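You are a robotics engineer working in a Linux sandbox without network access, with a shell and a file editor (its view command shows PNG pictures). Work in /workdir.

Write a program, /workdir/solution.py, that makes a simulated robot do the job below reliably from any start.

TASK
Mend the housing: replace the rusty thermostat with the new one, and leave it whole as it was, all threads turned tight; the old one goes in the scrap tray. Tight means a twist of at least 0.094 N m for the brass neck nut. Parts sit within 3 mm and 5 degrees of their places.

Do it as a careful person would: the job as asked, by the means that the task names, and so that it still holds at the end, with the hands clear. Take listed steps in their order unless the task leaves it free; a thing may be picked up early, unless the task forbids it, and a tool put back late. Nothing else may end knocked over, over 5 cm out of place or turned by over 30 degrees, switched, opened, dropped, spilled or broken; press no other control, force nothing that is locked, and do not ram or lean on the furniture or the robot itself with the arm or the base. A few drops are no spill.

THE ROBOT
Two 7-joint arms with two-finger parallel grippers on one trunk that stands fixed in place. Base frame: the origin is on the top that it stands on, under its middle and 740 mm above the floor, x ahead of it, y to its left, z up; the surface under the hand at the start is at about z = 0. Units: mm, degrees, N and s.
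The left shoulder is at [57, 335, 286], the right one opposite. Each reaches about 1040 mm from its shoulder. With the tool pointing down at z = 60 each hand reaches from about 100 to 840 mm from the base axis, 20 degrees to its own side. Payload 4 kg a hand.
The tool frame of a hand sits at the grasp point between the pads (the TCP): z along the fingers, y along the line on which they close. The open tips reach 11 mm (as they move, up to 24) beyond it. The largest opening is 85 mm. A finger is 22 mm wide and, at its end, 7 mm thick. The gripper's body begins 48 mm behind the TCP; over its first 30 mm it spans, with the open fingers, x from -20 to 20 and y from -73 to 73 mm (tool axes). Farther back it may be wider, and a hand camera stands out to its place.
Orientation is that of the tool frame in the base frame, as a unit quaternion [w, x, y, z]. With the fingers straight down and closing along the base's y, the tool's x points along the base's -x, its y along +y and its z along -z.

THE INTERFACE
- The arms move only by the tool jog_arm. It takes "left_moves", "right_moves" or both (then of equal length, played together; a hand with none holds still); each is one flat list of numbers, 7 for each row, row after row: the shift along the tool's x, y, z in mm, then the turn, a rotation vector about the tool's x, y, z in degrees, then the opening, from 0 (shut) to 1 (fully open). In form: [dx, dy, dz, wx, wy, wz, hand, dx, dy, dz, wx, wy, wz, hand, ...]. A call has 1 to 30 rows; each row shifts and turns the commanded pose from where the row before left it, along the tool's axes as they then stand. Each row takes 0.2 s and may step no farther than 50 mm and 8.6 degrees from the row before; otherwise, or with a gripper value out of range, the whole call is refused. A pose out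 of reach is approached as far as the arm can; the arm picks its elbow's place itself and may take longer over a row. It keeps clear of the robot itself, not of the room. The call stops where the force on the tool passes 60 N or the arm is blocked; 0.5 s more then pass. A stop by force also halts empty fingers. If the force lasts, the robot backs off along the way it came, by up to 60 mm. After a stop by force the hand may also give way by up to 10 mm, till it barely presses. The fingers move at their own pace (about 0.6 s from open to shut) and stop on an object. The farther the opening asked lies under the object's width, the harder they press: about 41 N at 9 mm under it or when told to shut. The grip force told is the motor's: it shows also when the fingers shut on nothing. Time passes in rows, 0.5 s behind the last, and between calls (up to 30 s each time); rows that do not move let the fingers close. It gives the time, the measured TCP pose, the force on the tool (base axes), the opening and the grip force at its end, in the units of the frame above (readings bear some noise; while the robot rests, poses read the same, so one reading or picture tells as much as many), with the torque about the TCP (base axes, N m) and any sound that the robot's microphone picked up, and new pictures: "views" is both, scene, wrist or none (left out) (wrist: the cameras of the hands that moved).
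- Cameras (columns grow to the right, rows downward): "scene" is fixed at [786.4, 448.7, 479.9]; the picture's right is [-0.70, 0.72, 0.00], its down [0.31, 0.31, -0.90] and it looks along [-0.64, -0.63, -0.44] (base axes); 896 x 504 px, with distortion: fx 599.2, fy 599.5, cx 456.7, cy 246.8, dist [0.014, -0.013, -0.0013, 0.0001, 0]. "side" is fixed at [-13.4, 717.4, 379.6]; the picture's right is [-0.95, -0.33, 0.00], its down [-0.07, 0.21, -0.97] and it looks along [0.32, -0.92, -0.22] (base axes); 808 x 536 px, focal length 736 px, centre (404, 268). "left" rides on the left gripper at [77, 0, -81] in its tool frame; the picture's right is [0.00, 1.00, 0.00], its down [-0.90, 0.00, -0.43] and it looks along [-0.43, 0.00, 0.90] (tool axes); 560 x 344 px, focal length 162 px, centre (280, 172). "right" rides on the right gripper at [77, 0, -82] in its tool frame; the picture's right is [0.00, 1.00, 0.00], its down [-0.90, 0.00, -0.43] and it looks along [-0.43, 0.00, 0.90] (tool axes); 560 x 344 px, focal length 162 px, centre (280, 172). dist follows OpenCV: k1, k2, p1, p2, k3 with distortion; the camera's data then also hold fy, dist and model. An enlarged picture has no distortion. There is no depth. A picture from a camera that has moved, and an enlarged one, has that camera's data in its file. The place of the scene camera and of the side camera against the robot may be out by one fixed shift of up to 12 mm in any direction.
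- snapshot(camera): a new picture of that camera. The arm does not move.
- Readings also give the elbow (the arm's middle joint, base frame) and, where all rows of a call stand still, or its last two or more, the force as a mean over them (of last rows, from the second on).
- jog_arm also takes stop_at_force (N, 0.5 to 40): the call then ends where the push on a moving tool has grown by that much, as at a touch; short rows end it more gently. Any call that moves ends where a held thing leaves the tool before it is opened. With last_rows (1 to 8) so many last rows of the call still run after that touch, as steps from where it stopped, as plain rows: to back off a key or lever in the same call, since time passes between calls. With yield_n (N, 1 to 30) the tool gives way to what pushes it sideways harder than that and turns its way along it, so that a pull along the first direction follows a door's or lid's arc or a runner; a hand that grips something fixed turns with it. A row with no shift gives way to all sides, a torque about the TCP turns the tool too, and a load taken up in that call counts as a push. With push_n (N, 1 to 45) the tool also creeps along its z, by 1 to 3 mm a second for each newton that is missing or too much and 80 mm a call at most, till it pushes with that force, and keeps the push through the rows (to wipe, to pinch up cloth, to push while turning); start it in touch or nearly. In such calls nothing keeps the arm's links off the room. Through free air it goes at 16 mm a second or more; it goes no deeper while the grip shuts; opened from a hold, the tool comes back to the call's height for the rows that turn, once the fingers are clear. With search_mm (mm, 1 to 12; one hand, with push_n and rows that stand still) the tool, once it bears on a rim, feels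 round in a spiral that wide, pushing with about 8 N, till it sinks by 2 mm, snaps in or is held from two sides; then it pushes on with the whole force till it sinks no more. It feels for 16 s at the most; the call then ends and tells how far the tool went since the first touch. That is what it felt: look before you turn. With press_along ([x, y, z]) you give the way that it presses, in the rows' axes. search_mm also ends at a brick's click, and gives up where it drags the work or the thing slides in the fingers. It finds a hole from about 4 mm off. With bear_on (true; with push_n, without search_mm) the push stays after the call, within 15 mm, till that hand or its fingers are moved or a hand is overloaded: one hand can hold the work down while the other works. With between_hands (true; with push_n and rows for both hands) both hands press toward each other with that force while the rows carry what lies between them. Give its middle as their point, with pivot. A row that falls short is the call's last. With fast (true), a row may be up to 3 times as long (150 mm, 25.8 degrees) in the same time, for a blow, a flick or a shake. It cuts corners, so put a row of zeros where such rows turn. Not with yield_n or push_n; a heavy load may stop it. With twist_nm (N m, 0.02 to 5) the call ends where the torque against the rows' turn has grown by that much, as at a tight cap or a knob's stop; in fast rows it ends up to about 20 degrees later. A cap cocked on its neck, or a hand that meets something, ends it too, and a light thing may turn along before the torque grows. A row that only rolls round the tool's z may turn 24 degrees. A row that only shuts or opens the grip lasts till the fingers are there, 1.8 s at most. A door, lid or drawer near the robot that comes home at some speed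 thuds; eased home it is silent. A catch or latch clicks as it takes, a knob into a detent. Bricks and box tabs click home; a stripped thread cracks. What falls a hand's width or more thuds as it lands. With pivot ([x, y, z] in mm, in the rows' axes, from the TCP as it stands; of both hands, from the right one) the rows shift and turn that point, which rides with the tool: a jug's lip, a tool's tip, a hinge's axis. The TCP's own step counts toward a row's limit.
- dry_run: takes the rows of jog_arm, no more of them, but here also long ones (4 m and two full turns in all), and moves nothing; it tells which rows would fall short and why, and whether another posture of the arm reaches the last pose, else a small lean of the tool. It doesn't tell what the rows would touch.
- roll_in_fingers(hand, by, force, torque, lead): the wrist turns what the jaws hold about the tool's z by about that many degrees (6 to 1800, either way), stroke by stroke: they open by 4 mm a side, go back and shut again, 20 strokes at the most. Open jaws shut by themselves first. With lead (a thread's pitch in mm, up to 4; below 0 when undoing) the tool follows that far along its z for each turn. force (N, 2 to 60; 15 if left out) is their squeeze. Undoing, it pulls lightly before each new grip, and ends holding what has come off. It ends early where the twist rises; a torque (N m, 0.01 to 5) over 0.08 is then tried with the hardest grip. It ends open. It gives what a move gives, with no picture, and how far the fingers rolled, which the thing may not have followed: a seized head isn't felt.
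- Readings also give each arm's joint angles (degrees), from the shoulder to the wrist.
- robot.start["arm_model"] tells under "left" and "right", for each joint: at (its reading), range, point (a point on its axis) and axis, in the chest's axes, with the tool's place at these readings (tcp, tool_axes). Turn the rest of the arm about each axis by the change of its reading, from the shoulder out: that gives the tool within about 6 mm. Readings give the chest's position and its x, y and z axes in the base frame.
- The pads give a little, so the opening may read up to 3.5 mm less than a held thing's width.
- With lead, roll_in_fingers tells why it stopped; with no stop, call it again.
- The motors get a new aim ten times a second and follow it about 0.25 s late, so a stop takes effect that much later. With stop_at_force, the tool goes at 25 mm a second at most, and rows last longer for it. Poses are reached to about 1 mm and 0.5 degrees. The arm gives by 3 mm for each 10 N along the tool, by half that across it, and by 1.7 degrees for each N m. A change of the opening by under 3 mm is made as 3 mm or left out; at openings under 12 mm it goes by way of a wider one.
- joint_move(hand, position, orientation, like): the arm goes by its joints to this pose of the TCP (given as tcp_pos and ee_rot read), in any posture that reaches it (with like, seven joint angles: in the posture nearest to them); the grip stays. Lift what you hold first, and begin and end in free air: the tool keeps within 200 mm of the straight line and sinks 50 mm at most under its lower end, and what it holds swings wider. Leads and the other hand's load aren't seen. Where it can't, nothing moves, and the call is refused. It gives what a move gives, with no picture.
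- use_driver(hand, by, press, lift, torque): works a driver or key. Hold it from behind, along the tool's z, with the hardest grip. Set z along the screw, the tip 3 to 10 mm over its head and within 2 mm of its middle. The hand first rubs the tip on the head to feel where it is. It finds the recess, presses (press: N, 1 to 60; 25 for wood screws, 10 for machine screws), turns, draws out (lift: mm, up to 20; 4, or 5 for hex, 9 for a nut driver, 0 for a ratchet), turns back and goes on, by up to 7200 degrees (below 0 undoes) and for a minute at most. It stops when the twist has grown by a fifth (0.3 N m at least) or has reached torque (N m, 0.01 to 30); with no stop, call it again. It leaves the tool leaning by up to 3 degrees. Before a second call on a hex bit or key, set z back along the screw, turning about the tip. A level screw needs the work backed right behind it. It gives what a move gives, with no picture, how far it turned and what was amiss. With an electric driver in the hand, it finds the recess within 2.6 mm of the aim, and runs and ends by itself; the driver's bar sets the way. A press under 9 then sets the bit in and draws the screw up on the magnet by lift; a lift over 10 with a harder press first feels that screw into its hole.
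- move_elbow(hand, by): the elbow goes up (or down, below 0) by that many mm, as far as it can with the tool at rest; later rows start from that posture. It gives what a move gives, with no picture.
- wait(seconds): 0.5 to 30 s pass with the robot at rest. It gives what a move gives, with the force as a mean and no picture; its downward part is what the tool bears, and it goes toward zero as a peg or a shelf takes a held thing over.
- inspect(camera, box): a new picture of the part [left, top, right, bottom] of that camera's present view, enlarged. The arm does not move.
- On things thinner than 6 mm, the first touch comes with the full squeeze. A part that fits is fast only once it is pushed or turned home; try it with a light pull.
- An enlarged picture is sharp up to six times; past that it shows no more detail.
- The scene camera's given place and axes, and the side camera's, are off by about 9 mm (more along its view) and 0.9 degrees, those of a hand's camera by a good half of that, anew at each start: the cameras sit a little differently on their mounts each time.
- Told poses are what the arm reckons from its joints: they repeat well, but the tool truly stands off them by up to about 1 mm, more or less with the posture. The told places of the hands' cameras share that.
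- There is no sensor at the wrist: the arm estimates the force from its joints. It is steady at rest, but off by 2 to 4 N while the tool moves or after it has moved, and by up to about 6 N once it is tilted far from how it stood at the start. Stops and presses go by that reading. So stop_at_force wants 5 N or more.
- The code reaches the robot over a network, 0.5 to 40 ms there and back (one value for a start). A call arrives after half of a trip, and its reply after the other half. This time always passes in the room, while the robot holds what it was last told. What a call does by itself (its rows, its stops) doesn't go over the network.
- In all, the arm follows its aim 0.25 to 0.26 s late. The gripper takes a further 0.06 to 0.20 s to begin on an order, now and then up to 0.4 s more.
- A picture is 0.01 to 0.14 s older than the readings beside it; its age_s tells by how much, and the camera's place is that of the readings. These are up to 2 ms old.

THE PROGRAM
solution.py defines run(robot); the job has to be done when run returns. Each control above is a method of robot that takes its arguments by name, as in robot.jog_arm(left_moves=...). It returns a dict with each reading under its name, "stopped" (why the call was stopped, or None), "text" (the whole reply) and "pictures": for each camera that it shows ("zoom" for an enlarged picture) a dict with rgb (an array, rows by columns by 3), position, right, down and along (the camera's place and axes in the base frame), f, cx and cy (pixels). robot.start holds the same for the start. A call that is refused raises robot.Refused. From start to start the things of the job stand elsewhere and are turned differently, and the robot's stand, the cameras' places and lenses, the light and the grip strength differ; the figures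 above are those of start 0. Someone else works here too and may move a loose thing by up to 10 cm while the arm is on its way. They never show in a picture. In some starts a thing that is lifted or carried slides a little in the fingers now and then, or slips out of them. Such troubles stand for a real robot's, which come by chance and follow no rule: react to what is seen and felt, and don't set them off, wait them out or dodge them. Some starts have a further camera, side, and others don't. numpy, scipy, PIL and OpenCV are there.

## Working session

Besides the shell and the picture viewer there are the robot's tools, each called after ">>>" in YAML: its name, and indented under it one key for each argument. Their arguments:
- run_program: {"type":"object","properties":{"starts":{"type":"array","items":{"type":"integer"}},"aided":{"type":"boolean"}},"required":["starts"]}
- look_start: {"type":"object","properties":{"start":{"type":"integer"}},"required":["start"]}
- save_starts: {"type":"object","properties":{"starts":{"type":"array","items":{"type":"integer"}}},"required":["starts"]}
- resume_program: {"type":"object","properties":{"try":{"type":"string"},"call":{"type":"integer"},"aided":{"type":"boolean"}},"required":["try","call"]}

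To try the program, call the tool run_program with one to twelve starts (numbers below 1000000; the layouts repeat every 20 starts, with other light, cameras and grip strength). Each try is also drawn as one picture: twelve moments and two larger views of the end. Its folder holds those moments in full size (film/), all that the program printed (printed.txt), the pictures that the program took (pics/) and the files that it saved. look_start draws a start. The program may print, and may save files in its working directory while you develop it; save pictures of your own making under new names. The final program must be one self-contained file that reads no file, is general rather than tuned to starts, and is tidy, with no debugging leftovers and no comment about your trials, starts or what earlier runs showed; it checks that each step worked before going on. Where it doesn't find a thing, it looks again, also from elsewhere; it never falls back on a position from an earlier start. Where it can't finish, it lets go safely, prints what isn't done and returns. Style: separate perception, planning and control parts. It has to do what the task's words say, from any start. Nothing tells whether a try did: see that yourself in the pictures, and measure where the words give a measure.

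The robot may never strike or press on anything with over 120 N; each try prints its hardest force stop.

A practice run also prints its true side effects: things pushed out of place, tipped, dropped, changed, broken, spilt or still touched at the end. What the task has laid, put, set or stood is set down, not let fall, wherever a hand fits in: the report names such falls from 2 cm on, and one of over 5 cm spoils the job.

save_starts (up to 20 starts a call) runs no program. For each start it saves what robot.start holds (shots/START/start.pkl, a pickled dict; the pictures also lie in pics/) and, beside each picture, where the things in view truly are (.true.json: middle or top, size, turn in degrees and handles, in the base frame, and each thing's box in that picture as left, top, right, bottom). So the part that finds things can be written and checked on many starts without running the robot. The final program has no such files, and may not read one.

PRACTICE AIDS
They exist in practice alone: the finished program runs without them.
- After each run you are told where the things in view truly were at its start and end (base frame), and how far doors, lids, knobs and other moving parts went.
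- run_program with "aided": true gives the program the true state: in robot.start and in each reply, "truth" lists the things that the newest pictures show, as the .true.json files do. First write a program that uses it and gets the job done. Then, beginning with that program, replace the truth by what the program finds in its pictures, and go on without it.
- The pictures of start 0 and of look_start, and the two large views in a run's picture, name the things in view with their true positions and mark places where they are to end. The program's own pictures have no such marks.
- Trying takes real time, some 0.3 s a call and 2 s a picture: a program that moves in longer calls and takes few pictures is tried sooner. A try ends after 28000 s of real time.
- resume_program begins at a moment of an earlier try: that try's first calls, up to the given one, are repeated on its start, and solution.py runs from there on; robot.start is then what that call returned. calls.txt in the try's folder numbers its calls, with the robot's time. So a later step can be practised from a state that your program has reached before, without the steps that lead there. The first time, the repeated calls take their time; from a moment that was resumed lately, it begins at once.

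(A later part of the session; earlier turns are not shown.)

```bash
cd /workdir && cat src/g_worker.py
```

```text
class Worker:
    """Looks and handles with one hand at a time, and keeps the bench's record up to date."""

    def __init__(self, robot):
        self.hands = [Hand(robot, side) for side in OUTWARD]
        self.hand, self.bench = self.hands[0], Bench()
        self.load = None    # the item in the fingers
        self.held = None    # its pose in the tool's frame
        self.width = None   # the gap between the fingers when they took it

    # ---- getting about

    def boxes(self, opening=SHUT):
        if self.load:
            return hand_boxes(self.width, self.held @ self.load.thing.bulk)
        return hand_boxes(opening)

    def way_to(self, goal, opening=SHUT):
        hand, bench = self.hand, self.bench
        return route(hand.side, hand.aim, goal, self.boxes(max(opening, hand.gap)), bench.obstacles(self.load),
                     bench.skyline(self.load), 24 if self.load else 44)

    def go(self, goal, opening=None):
        opening = self.hand.opening if opening is None or self.load else opening
        self.hand.fly(self.way_to(goal, opening), opening)
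        self.hand.lift_elbow()

    def effort(self, tool, boxes, cloud, hand=None):
        """What speaks against taking a hand to a pose."""
        side = (hand or self.hand).side
        rolling = 0.02 * abs(roll(side, tool) - roll(side, self.hand.aim))
        return hardship(side, tool, boxes, cloud) + (rolling if side == self.hand.side else 50)

    def climb(self, hand):
        way = line(hand.aim, hand.aim.raised(CRUISE + 20 - hand.aim.p[2]), 30)
        hand.fly([within_reach(hand.side, pose) if pose.p[2] > 160 else pose for pose in way])

    def park(self, hand):
        place = np.array([260, 550 * OUTWARD[hand.side], CRUISE + 20])
        self.climb(hand)
        hand.unwind(pointing_down(place, easy_yaw(hand.side, place)))

    def use(self, hand):
        if hand is not self.hand:
            self.park(self.hand)
            self.hand = hand
        if hand.mount is CAMERA:
            self.calibrate(self.bench.housing.pose)

    # ---- looking

    def look(self, point=None, radius=0.0):
        """A view, with what the load and the housing's flange cover in it marked as hidden."""
        view, housing = self.hand.look(point, radius), self.bench.housing.pose
        if self.load:
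            view.hide(view.tool @ self.held @ self.load.thing.bulk)
        if housing and point is not None and point[2] < 50:
            view.hide(housing @ np.vstack([flange(55), flange(65)]))
        return view

    def find_housing(self):
        """The housing's rough pose, from high above the table."""
        hand = self.hand
        self.climb(hand)
        for x, y in ((330, 40), (470, -20), (420, 220), (330, -150), (560, 100)):
            station = np.array([x, y, CRUISE])
            hand.unwind(pointing_down(station, easy_yaw(hand.side, station) - 125 * OUTWARD[hand.side]))
            hand.jaws(CHECK_GAP)
            view = hand.look()
            for pixel in Chart(view, Pose([450, 0, PLATE_TOP]), 400, 550).patches(HOUSING, USUAL_WOOD)[:4]:
                guess = Pose(view.on_level(pixel, PLATE_TOP) - [0, 0, PLATE_TOP])
                pose = recognise(HOUSING, guess, [hand.look(guess.p, 170)], 65, rise=6, tilt=0.7, sure=0.72)
                if pose:
                    return Pose.level([*pose.p[:2], 0], pose.yaw)
        raise Mishap("the housing is not to be seen")

    def calibrate(self, housing):
        """Finds how the camera sits on the hand, from the housing and the fingers; returns the housing's pose."""
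        hand, sightings = self.hand, []
        stations = [(0, 70, 300, -110)] + [(0, 0, 195, turn) for turn in range(-120, 121, 60)] + [(-60, 40, 270, 30)]
        for x, y, z, turn in stations:
            place = housing @ [x, y, z]
            tool = pointing_down(place, easy_yaw(hand.side, place) + turn * OUTWARD[hand.side])
            self.go(within_reach(hand.side, tool, 20), CHECK_GAP)
            view = hand.look(housing @ [0, 0, PLATE_TOP], 120)
            pose = recognise(HOUSING, housing, [view], 25, turn=4, rise=10, tilt=1, sure=0.6)
            if pose:
                sightings.append((view, pose))
        while len(sightings) >= 4:
            mount, housing, errors = calibrate(sightings)
            if errors.max() < 0.9:
                hand.mount = mount
                view = hand.look(hand.pose @ [11, 0, 5], 22)
                fingers = recognise_fingers(view)
                if fingers:
                    hand.mount, housing, _ = calibrate(sightings, (view, fingers))
                return housing
            del sightings[errors.argmax()]
        raise Mishap("the views of the housing do not agree")

    def stations(self):
        """Takes the hand to one place after another from which it overlooks the board."""
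        board, side = self.bench.board, self.hand.side
        for x, y, z in ((0, 20, 340), (-190, 0, 280), (190, 0, 280), (0, -120, 300), (0, 60, 300)):
            turns = (90, 270, 0, 180) if y < 50 else (270, 0, 180, 90)
            tools = [within_reach(side, pointing_down(board @ [x, y, z], board.yaw + turn), 30) for turn in turns]
            self.go(next(tool for tool in tools if abs(roll(side, tool)) < 150), 14)
            yield self.look()

    def survey_board(self):
        """Notes the board's colour, and where it is bare."""
        chart = Chart(next(self.stations()), self.bench.board.raised(BOARD_TOP), 300, 150)
        self.bench.wood = chart.commonest_tint()
        self.bench.clutter = chart.clutter(self.bench.wood)

    def examine(self, item, guess, loose, **options):
        view = self.look(guess.p, 0.55 * item.thing.size + loose + 8)
        return recognise(item.thing, guess, [view], loose, **options)

    def look_round(self, thing, ground):
        """Two close views of a place, if possible from the side that faces away from the housing."""
        side, cloud, views = self.hand.side, self.bench.obstacles(), []
        outward = bearing(self.bench.housing.pose.p - ground)
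        for way in (1, -1):
            options = []
            for turn, rise in itertools.product((45, 80, 10, 120), range(0, 121, 20)):
                place = ground + [0, 0, 60 + 0.6 * thing.size + rise]
                tool = within_reach(side, pointing_down(place, outward + way * turn), 15)
                options.append((self.effort(tool, hand_boxes(OPEN), cloud) + (abs(turn - 45) + rise) / 5, tool))
            self.go(cheapest(options)[1], OPEN)
            views.append(self.look(ground + [0, 0, thing.size / 4], 0.85 * thing.size + 14))
        return views

    def leads(self, item, view):
        """Points on the ground over which a view shows something of an item's colour and size."""
        bench, thing = self.bench, item.thing
        for bulk in bench.lookalikes(item):
            view.hide(bulk)
        chart = Chart(view, bench.board @ Pose([0, -65, BOARD_TOP + thing.foot]), 440, 225)
        return [bench.ground(view, pixel, thing.foot) for pixel in chart.patches(thing, bench.wood)[:4]]

    def search(self, item):
        """Looks for an item from where the hand is, and then from elsewhere; closely, if it isn't upright."""
        thing, seen = item.thing, []
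        loose, seats = thing.size / 4 + 6, self.bench.free_seats(item)
        for count, view in enumerate(itertools.chain([self.look()], self.stations())):
            leads = self.leads(item, view)
            for guess in seats + [Pose(ground).raised(thing.foot) for ground in leads]:
                pose = self.examine(item, guess, loose, rise=4)
                if pose:
                    return pose
            leads = leads[:count + 1] + [seat.p - [0, 0, thing.foot] for seat in seats[:1] if count]
            for ground in leads if thing.lies and not self.load else []:
                if all(length(ground - other) > loose / 2 for other in seen):
                    seen.append(ground)
                    pose = recognise_fallen(thing, ground, self.look_round(thing, ground), 0.8 * loose)
                    if pose:
                        return pose
        raise Mishap(f"{item} is not to be seen")

    def find(self, item):
        item.pose = item.pose or self.search(item)

    def track_housing(self):
        """Measures the housing from where the hand is; what is on it moves with it."""
        bench = self.bench
        known = bench.housing.pose
        guess = Pose.level([*known.p[:2], 0], known.yaw)
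        view = self.look(guess @ [0, 0, PLATE_TOP], 120)
        pose = recognise(HOUSING, guess, [view], 5, turn=2, rise=0.7, tilt=0.15)
        bench.move_housing(pose or self.search(bench.housing))
        if not pose:
            raise Mishap("the housing had to be found again")

    # ---- taking things up

    def choose_grip(self, item, goal, hands):
        """The easiest grip on an item, with a mind to its goal: its drawback, tool pose, width and hand."""
        thing, cloud, options = item.thing, self.bench.obstacles(item), []
        for hand, (drawback, tool, width) in itertools.product(hands, grips(thing, item.pose)):
            effort = self.effort(tool, hand_boxes(width + thing.spare), cloud, hand)
            onward = min(strain(hand.side, goal @ Pose.turn([0, 0, turn]) @ item.pose.inverse() @ tool)
                         for turn in range(0, 360, thing.period)) if goal and not drawback else 0
            if effort < UNREACHABLE:
                options.append((drawback + effort + onward / 50, drawback, tool, width, hand))
        if not options:
            raise Mishap(f"{item} is out of reach")
        return cheapest(options)[1:]

    def hover(self, item, tool, opening):
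        """Goes to where the fingers point at their grip from just above the item."""
        rise = max(max(item.bulk[:, 2].max(), LOW_THINGS) + ROOM + 26 - tool.p[2], 30)
        self.go(tool.nudged([0, 0, rise / tool.R[2, 2], 0, 0, 0]), opening)

    def locate(self, item, goal):
        """Brings the open hand over an item and measures it; returns the tool's pose and the width for its grip."""
        thing = item.thing
        for _ in range(4):
            self.find(item)
            drawback, tool, width, hand = self.choose_grip(item, goal, self.hands)
            self.use(hand)
            if drawback:
                ground = np.r_[item.bulk.mean(0)[:2], item.bulk[:, 2].min()]
                item.pose = recognise(thing, item.pose, self.look_round(thing, ground), 8, turn=15)
                if item.pose:
                    _, tool, width, _ = self.choose_grip(item, goal, [hand])
                    self.hover(item, tool, width + thing.spare)
                    return tool, width
                continue
            self.hover(item, tool, thing.opening)
            item.pose = self.examine(item, item.pose, 12)
            if item.pose:
                seen = min((item.pose @ hold for hold in thing.holds()), key=lambda pose: length(tool.step_to(pose)))
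                if length(tool.step_to(seen)) < 6:
                    return seen, width
        raise Mishap(f"{item} does not stay in view")

    def grip(self, item, tool, width):
        """Comes down along the tool's axis with a light touch, and shuts the fingers on an item."""
        hand = self.hand
        back = (tool.inverse() @ hand.aim.p)[2]
        hand.fly(line(hand.aim, tool.nudged([0, 0, back, 0, 0, 0]), 20))
        if hand.creep(tool, 7, stride=5) > 2:
            raise Mishap(f"the hand met something on its way to {item}")
        hand.jaws(SHUT)
        if abs(hand.gap - width) > (1.3 if width == item.thing.width else 2.5):
            raise Mishap(f"the fingers did not close well on {item}")

    def take_up(self, item, pose, height):
        """Lifts the item that the fingers have closed on."""
        hand = self.hand
        self.load, self.held, self.width = item, hand.aim.inverse() @ pose, hand.gap
        if hand.creep(hand.aim.raised(height), 20, stride=5) > height / 2 and self.still_holds():
            hand.jaws(self.width + item.thing.spare)
            self.load = None
            raise Mishap(f"{item} does not come free")
        self.check_hold()

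    def pick(self, item, goal=None):
        """Gets an item into its plain hold; one that can't be taken so is first set upright on the board."""
        for _ in range(8):
            if self.load is not item:
                self.grip(item, *self.locate(item, goal))
                self.take_up(item, item.pose, 30)
            if not is_askew(item.thing, self.held):
                return
            self.lay_aside()
        raise Mishap(f"{item} does not stay upright")

    def still_holds(self):
        if self.load and self.hand.gap < self.width - 3:
            self.load.pose, self.load = None, None
        return self.load is not None

    def check_hold(self):
        """Makes sure that the load is in the fingers, and measures how it sits there."""
        item = self.load
        if not self.still_holds():
            raise Mishap(f"{item} has left the fingers")
        view = self.hand.look(self.hand.pose @ self.held.p, 0.5 * item.thing.size + 10)
        held = recognise_held(item.thing, self.held, view)
        if held:
            self.held = held
        elif not is_askew(item.thing, self.held):
            raise Mishap(f"it is not clear how {item} sits in the fingers")

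    # ---- putting things down

    def tool_for(self, pose):
        return pose @ self.held.inverse()

    def easiest(self, goals, cloud):
        """The cost and pose of the easiest among some poses for the load."""
        boxes = self.boxes()
        return cheapest([(self.effort(self.tool_for(goal), boxes, cloud), goal) for goal in goals])

    def easiest_turn(self, goal, step):
        turned = [goal @ Pose.turn([0, 0, turn]) for turn in range(0, 360, step)]
        return self.easiest(turned, self.bench.obstacles(self.load, self.bench.housing))

    def lower(self, goal):
        """Lowers the load from above its goal until it bears; returns how far above the goal that was."""
        hand, tool = self.hand, self.tool_for(goal)
        hand.fly(line(hand.aim, tool.raised(hand.aim.p[2] - tool.p[2]), 10))
        high = hand.creep(tool.raised(-14), 6) - 14
        item = self.load
        if not self.still_holds():
            raise Mishap(f"{item} has left the fingers")
        return high

    def release(self):
        """Lets go, rises, and looks where the item has come to rest."""
        hand, item = self.hand, self.load
        item.pose = hand.pose @ self.held
        hand.jaws(self.width + item.thing.spare)
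        self.load = None
        hand.rise(35)
        item.pose = self.examine(item, item.pose, 6, turn=15)
        self.find(item)

    def set_down(self, goal):
        self.go(self.tool_for(goal).raised(25))
        self.check_hold()
        if not -13 < self.lower(goal) < (11 if is_askew(self.load.thing, self.held) else 6):
            self.bench.clutter = np.vstack([self.bench.clutter, goal.p])
            raise Mishap(f"{self.load} did not touch down where it should")
        self.release()

    def lay_aside(self):
        """Sets the load down on a bare part of the board."""
        bench, thing, side = self.bench, self.load.thing, self.hand.side
        cloud, step = bench.obstacles(self.load), thing.period
        if is_askew(thing, self.held):
            cloud, step = np.vstack([cloud, bench.clutter[::7] + [0, 0, 26]]), 360 if thing is NECK else 45
        best = (UNREACHABLE, None)
        for cost, spot in free_spots(bench, self.load, self.hand.aim.p):
            if cost > best[0]:
                break
            effort, goal = self.easiest([set_on(spot @ Pose.turn([0, 0, turn]), thing, self.held, self.boxes())
                                         for turn in range(0, 360, step)], cloud)
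            if cost + effort < best[0] and all(strain(side, within_reach(side, pose, 12)) < UNREACHABLE
                                               for pose in self.way_to(self.tool_for(goal).raised(25))[1:]):
                best = (cost + effort, goal)
        if not best[1]:
            raise Mishap(f"there is no room for {self.load}")
        self.set_down(best[1])

    def fit_in(self, seat, depth, rim):
        """Lowers the load into a seat, given in the housing's frame, and keeps hold of it.

        It is clear of the housing at depth above the seat, and would bear on a rim at rim above it.
        """
        hand, bench = self.hand, self.bench
        self.go(self.tool_for(bench.housing.pose @ seat).raised(depth + ROOM))
        self.track_housing()
        self.check_hold()
        if is_askew(self.load.thing, self.held):
            raise Mishap(f"{self.load} has slid in the fingers")
        goal = bench.housing.pose @ seat
        high = self.lower(goal)
        if high > rim / 2:
            before = self.held
            self.check_hold()
            high += (hand.pose @ self.held.p - hand.pose @ before.p)[2]
        if rim / 2 < high < depth + 3:
            hand.feel_for_hole()
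            high = (hand.pose @ self.held.p - goal.p)[2]
        if not -4 < high < max(rim / 2, 2):
            raise Mishap(f"{self.load} does not go into its place")

    def recover(self):
        """Gets clear after a mishap: with the load, if it is still held."""
        hand = self.hand
        if not self.still_holds() and hand.opening == SHUT:
            hand.play([(hand.aim, min(hand.gap + 12, OPEN))])
        if hand.aim.p[2] < 200:
            hand.creep(within_reach(hand.side, hand.aim.raised(25 if self.load else 60)), 25, stride=5)
            hand.aim = hand.pose
        if hand.is_twisted():
            self.park(hand)
```

```bash
cd /workdir && cat src/h_job.py src/f_hand.py
```

```text
# ---------------------------------------------------------------- the job

STROKES = round((THREAD_START - NUT_SEAT) / PITCH * 6)


def get_ready(worker):
    bench = worker.bench
    for hand in worker.hands:
        if hand is not worker.hand:
            worker.park(hand)
    bench.furnish(worker.find_housing())
    bench.furnish(worker.calibrate(bench.housing.pose))
    worker.survey_board()
    for item in (bench.tray, bench.new):
        worker.find(item)


def look_at_stud(worker, nut, stud):
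    """Brings the hand over a stud and measures the nut on it; returns the heading at mid-stroke."""
    bench = worker.bench
    place = bench.on_stud(stud, THREAD_START + NUT.grip + 28).p
    worker.use(min(worker.hands, key=lambda hand: (hand is not worker.hand) + strain(
        hand.side, pointing_down(place, easy_yaw(hand.side, place))) // UNREACHABLE * 2))
    middle = stroke_middle(worker.hand.side, bench.housing.pose, stud)
    worker.go(pointing_down(place, middle), NUT.opening)
    worker.track_housing()
    view = worker.hand.look(bench.on_stud(stud, NUT_SEAT + 3).p, 20)
    nut.pose = recognise_on_stud(bench.on_stud(stud, NUT_SEAT), view)
    if not nut.pose:
        raise Mishap(f"{nut} is not on its stud")
    return middle


def grip_on_stud(worker, nut, stud, lead=0):
    """Grips the nut on a stud by those flats that are nearest to lead degrees past mid-stroke."""
    middle = look_at_stud(worker, nut, stud)
    yaw = wrap(nut.pose.yaw + 90, middle + lead, 60)
    place = nut.pose.p + [0, 0, NUT.grip]
    worker.grip(nut, pointing_down(place, yaw), NUT.width)
    return Spanner(worker.hand, place, yaw, middle)


def strokes_to_top(nut):
    return round((THREAD_START - nut.pose.p[2]) / PITCH * 6)


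def stud_of(worker, nut):
    """The stud that a nut sits on; None if it is held or lies elsewhere."""
    if worker.load is nut:
        return None
    worker.find(nut)
    return worker.bench.stud_under(nut.pose)


def take_nut_off(worker, nut):
    stud = stud_of(worker, nut)
    if stud:
        spanner = grip_on_stud(worker, nut, stud)
        spanner.finish_stroke(1)
        spanner.strokes(1, min(strokes_to_top(nut), STROKES) - 5)
        for _ in range(16):
            if spanner.comes_away():
                break
            spanner.strokes(1, 1)
        else:
            raise Mishap(f"{nut} does not come off")
        worker.take_up(nut, worker.hand.aim @ NUT.holds()[0].inverse(), 15)
    worker.pick(nut)
    worker.lay_aside()


def take_neck_off(worker):
    if not worker.load:
        worker.survey_board()
    worker.pick(worker.bench.neck)
    worker.lay_aside()


def in_tray(bench):
    return (abs(bench.tray.pose.inverse() @ bench.old.pose.p) < [50, 40, 33]).all()


def place_in_tray(worker):
    """The easiest pose for the old thermostat on the tray's floor."""
    tray = worker.bench.tray.pose
    options = []
    for offset in box(span(26, 13), span(16, 16), [4 + OLD_THERMOSTAT.foot]):
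        cost, pose = worker.easiest_turn(Pose.level(tray @ offset, tray.yaw), 45)
        options.append((cost + 0.3 * length(offset[:2]), pose))
    cost, pose = cheapest(options)
    if cost > UNREACHABLE:
        raise Mishap("the scrap tray is out of reach")
    return pose


def track_tray(worker):
    """Measures the tray from where the hand is, or else looks for it; returns whether it was in its place."""
    tray = worker.bench.tray
    pose = tray.pose = worker.examine(tray, tray.pose, 10, turn=8, tilt=0.5)
    worker.find(tray)
    return pose is not None


def scrap_old_thermostat(worker):
    bench = worker.bench
    worker.find(bench.tray)
    worker.pick(bench.old, bench.tray.pose.raised(4 + OLD_THERMOSTAT.foot))
    worker.go(worker.tool_for(place_in_tray(worker)).raised(45))
    if not track_tray(worker):
        raise Mishap("the scrap tray is not where it was")
    worker.set_down(place_in_tray(worker))
    track_tray(worker)
    if not in_tray(bench):
        raise Mishap(f"{bench.old} is not in the tray")


def check_scrap(worker):
    """Makes sure that the old thermostat is still in the tray."""
    bench = worker.bench
    if not worker.load:
        next(worker.stations())
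        for item in (bench.tray, bench.old):
            item.pose = item.pose and worker.examine(item, item.pose, 10, turn=15)
            worker.find(item)
    if worker.load or not in_tray(bench):
        scrap_old_thermostat(worker)


def sits_in(bench, item, height):
    off = bench.housing.pose.raised(height).inverse() @ item.pose
    return length(off.p[:2]) < 2.6 and abs(off.p[2]) < 1.8 and off.tilt < 2.5


def fit_part(worker, item, height, depth, rim):
    bench = worker.bench
    worker.pick(item, bench.housing.pose.raised(height))
    _, goal = worker.easiest_turn(bench.housing.pose.raised(height), item.thing.period)
    worker.fit_in(bench.housing.pose.inverse() @ goal, depth, rim)
    worker.release()
    worker.track_housing()
    if not sits_in(bench, item, height):
        raise Mishap(f"{item} does not sit right")


def start_thread(worker, nut, stud):
    """Puts a nut on its stud and turns it back, then forth, until a pull shows that it has caught."""
    bench = worker.bench
    worker.pick(nut, bench.on_stud(stud, THREAD_START))
    hand = worker.hand
    middle = stroke_middle(hand.side, bench.housing.pose, stud)
    upright = pointing_down((0, 0, 0), middle) @ worker.held
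    worker.fit_in(bench.housing.pose.inverse() @ bench.on_stud(stud, THREAD_START, upright.yaw), 2.5, 2.5)
    for _ in range(3):
        axis = hand.aim @ worker.held
        turns = [*np.arange(10, 31, 20), *np.arange(10, -31, -20)]
        start = wrap(hand.aim.yaw, middle) - middle
        hand.work([(worker.tool_for(axis.raised(-1.2) @ Pose.level((0, 0, 0), turn - start)), SHUT) for turn in turns])
        hand.work([(hand.aim.raised(1), SHUT)])
        spanner = Spanner(hand, [*axis.p[:2], THREAD_START + NUT.grip - 0.2], middle - 30, middle)
        if not spanner.comes_away():
            nut.pose, worker.load = bench.on_stud(stud, THREAD_START), None
            return spanner
        hand.creep(hand.aim.raised(-12), 6)
        hand.feel_for_hole()
    raise Mishap(f"{nut} does not catch its thread")


def screw_nut_on(worker, nut, stud):
    if stud_of(worker, nut) == stud:
        spanner = grip_on_stud(worker, nut, stud)
        if spanner.comes_away():
            worker.take_up(nut, nut.pose.raised(4), 15)
            raise Mishap(f"{nut} had not caught its thread")
        spanner.finish_stroke(-1)
        spanner.strokes(-1, STROKES - strokes_to_top(nut) - 8)
    else:
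        spanner = start_thread(worker, nut, stud)
        spanner.strokes(-1, STROKES - 3)
    spanner.turn_home(0.45)
    worker.hand.jaws(NUT.opening)
    worker.hand.rise(35)


def tighten_nut(worker, nut, stud):
    spanner = grip_on_stud(worker, nut, stud, lead=10)
    spanner.turn_home(0.8)
    twist = spanner.holding_twist()
    worker.hand.rise(35)
    look_at_stud(worker, nut, stud)
    print(f"{nut}: {twist:.2f} N m, {nut.pose.p[2] - NUT_SEAT:.1f} mm above its seat")
    if twist < TIGHT or nut.pose.p[2] > NUT_SEAT + 1.5:
        raise Mishap(f"{nut} is not tight on its seat")


def steps(bench):
    """The job: what each step is called, the function that does it, and its arguments."""
    nuts = list(zip(bench.nuts, STUDS))
    return [("find the housing, the tray and the new thermostat", get_ready, ()),
            *[(f"take {nut} off", take_nut_off, (nut,)) for nut in bench.nuts],
            ("take the outlet neck off", take_neck_off, ()),
            ("put the rusty thermostat in the scrap tray", scrap_old_thermostat, ()),
            ("fit the new thermostat", fit_part, (bench.new, THERMOSTAT_SEAT, 29, 4)),
            ("fit the outlet neck", fit_part, (bench.neck, NECK_SEAT, 20, 20)),
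            *[(f"screw {nut} on", screw_nut_on, (nut, stud)) for nut, stud in nuts],
            *[(f"tighten {nut}", tighten_nut, (nut, stud)) for nut, stud in nuts],
            ("see that the rusty thermostat is in the scrap tray", check_scrap, ())]


def persist(worker, name, step, arguments, tries=8):
    """Does a step, and gets clear and does it again after each mishap; False if it never works."""
    for attempt in range(tries):
        try:
            if attempt:
                worker.recover()
            if attempt % 3 == 2 and worker.load:
                worker.lay_aside()
            step(worker, *arguments)
            return True
        except (Mishap, worker.hand.robot.Refused) as mishap:
            print(f"While trying to {name}: {mishap}")
    return False


def withdraw(worker):
    """Sets down what is still held, and takes the hand up and away."""
    worker.recover()
    if worker.load:
        worker.lay_aside()
    worker.climb(worker.hand)


def run(robot):
    worker = Worker(robot)
    remaining = steps(worker.bench)
    while remaining and persist(worker, *remaining[0]):
        del remaining[0]
    persist(worker, "get the hand clear", withdraw, ())
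    print("Not done: " + "; ".join(name for name, _, _ in remaining) if remaining else "The housing is mended.")
# ---------------------------------------------------------------- control

OPEN, SHUT = 85.0, 0.0


class Mishap(Exception):
    """A step went wrong."""


class Hand:
    """One arm with its gripper and camera.  pose is what it measures, aim what it was told."""

    def __init__(self, robot, side):
        self.robot, self.side = robot, side
        self.mount = CAMERA
        self.note(robot.start)
        self.aim, self.opening = self.pose, min(self.gap, OPEN)

    def note(self, reply):
        w, x, y, z = reply[self.side + "_ee_rot"]
        self.pose = Pose(reply[self.side + "_tcp_pos"], Rotation.from_quat([x, y, z, w]).as_matrix())
        self.gap = reply[self.side + "_finger_gap"]
        self.twist = reply[self.side + "_torque"][2]
        self.joints = reply[self.side + "_joint angles"]
        self.stopped = reply["stopped"]

    def play(self, rows, **options):
        """Runs through rows of a pose and an opening; False if the arm was stopped on the way."""
        for first in range(0, len(rows), 30):
            numbers = []
            for pose, self.opening in rows[first:first + 30]:
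                step = np.round(self.aim.step_to(pose), 1)
                self.aim = self.aim.nudged(step)
                numbers += [*step.tolist(), self.opening / OPEN]
            self.note(self.robot.jog_arm(**{self.side + "_moves": numbers}, **options))
            if self.stopped:
                self.aim = self.pose
                return False
        return True

    def work(self, rows):
        """Plays rows that must run to their end."""
        if not self.play(rows):
            raise Mishap(self.stopped.split(";")[0])
        miss = self.aim.step_to(self.pose)
        if length(miss[:3]) > 8 or length(miss[3:]) > 6:
            self.aim = self.pose
            raise Mishap(f"the {self.side} hand did not get where it was sent")

    def fly(self, poses, opening=None):
        """Moves through free air, where the measured pose can correct the aim's drift."""
        self.work([(pose, self.opening if opening is None else opening) for pose in poses])
        self.aim = self.aim.nudged(0.4 * self.aim.step_to(self.pose))

    def creep(self, goal, force, stride=3.0):
        """Goes straight toward a goal until it touches something; returns how far short it ended."""
        start = self.aim
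        if self.play([(pose, self.opening) for pose in line(start, goal, stride)], stop_at_force=force):
            return 0.0
        way = goal.p - start.p
        short = (goal.p - self.pose.p) @ way / max(length(way), 1e-6)
        self.aim = goal.moved(-short * way / max(length(way), 1e-6))
        return short

    def jaws(self, opening):
        self.work([(self.aim, opening)])

    def rise(self, height):
        self.work([(pose, self.opening) for pose in line(self.aim, self.aim.raised(height), 10)])

    def feel_for_hole(self):
        """Presses lightly and spirals until what it holds sinks in."""
        self.play([(self.aim, self.opening)] * 3, push_n=8, search_mm=4)
        self.aim = self.pose

    def lift_elbow(self):
        """Undoes the sideways swing that the elbow gathers as the wrist rolls."""
        if abs(self.joints[2]) > 22:
            self.note(self.robot.move_elbow(hand=self.side, by=200))

    def is_twisted(self):
        """Whether the arm has strayed far from its plain posture."""
        return np.abs(np.subtract(self.joints, posture(self.side, self.pose)))[:3].max() > 55

    def unwind(self, pose):
        """Goes to a pose in the arm's plain posture."""
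        x, y, z, w = Rotation.from_matrix(pose.R).as_quat().tolist()
        self.note(self.robot.joint_move(hand=self.side, position=pose.p.tolist(), orientation=[w, x, y, z],
                                        like=posture(self.side, pose)))
        self.aim = self.pose

    def look(self, point=None, radius=0.0):
        """A view from the hand's camera: all of it, or enlarged round a point."""
        if point is None:
            picture = self.robot.snapshot(camera=self.side)["pictures"][self.side]
        else:
            full = self.robot.start["pictures"][self.side]
            size = np.array(full["rgb"].shape[1::-1])
            seen = (self.pose @ self.mount).inverse() @ point
            depth = max(seen[2], 30.0)
            half = size / size[1] * np.clip(full["f"] * radius * length(seen) / depth ** 2, size[1] / 12, size[1] / 2)
            middle = np.clip([full["cx"], full["cy"]] + full["f"] * seen[:2] / depth, half, size - half)
            corners = np.round([*(middle - half), *(middle + half)]).astype(int).tolist()
            picture = self.robot.inspect(camera=self.side, box=corners)["pictures"]["zoom"]
        return View(picture, self.pose, self.mount, self.gap)


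class Spanner:
    """A hand that turns a nut in strokes of one flat; way is 1 to undo it and -1 to do it up."""

    def __init__(self, hand, place, yaw, middle):
        self.hand, self.place, self.yaw, self.middle = hand, np.array(place, float), yaw, middle

    def turn(self, by, opening=SHUT, stride=20):
        """Rows that turn about the nut, and follow its thread while they grip it."""
        count, rows = int(np.ceil(abs(by) / stride - 1e-6)), []
        for _ in range(count):
            self.yaw += by / count
            self.place[2] += PITCH * by / count / 360 if opening == SHUT else 0
            rows.append((pointing_down(self.place, self.yaw), opening))
        return rows

    def regrip(self, way, stride=20):
        here = pointing_down(self.place, self.yaw)
        back = self.turn(-60 * way, NUT.opening - 2, stride)
        return [(here, NUT.opening - 2), *back, (back[-1][0], SHUT)]

    def finish_stroke(self, way):
        rest = self.middle + 30 * way - self.yaw
        if abs(rest) > 0.5:
            self.hand.work(self.turn(rest))

    def strokes(self, way, count):
        for done in range(0, count, 3):
            self.hand.work([row for _ in range(min(count - done, 3)) for row in self.regrip(way) + self.turn(60 * way)])
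            if abs(self.hand.gap - NUT.width) > 0.8:
                raise Mishap("the nut does not follow the fingers")

    def comes_away(self):
        """Pulls lightly; if the nut holds on, the hand goes back."""
        hand = self.hand
        here, height = hand.aim, hand.pose.p[2]
        hand.work([(here.raised(4), SHUT)])
        if hand.pose.p[2] - height > 2.2:
            return True
        hand.work([(here, SHUT)])
        return False

    def turn_home(self, wedge):
        """Turns on in small steps until the nut's twist has wedged the jaws open by that much."""
        narrowest = min(self.hand.gap, NUT.width + 0.4)
        for _ in range(160):
            if self.yaw < self.middle - 29:
                self.hand.work(self.regrip(-1, 6))
            self.hand.work(self.turn(-6, stride=6))
            narrowest = min(narrowest, self.hand.gap)
            if self.hand.gap > narrowest + wedge:
                return
        raise Mishap("the nut does not get tight")

    def holding_twist(self):
        """The twist that the nut withstands: what short turns take with the jaws shut, less with them open."""
        means = []
        for opening in (SHUT, NUT.opening):
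            self.hand.jaws(opening)
            twists = []
            for _ in range(8):
                self.hand.work(self.turn(6, opening, 6) + self.turn(-6, opening, 6))
                twists.append(self.hand.twist)
            means.append(np.mean(twists))
        return means[0] - means[1]
```

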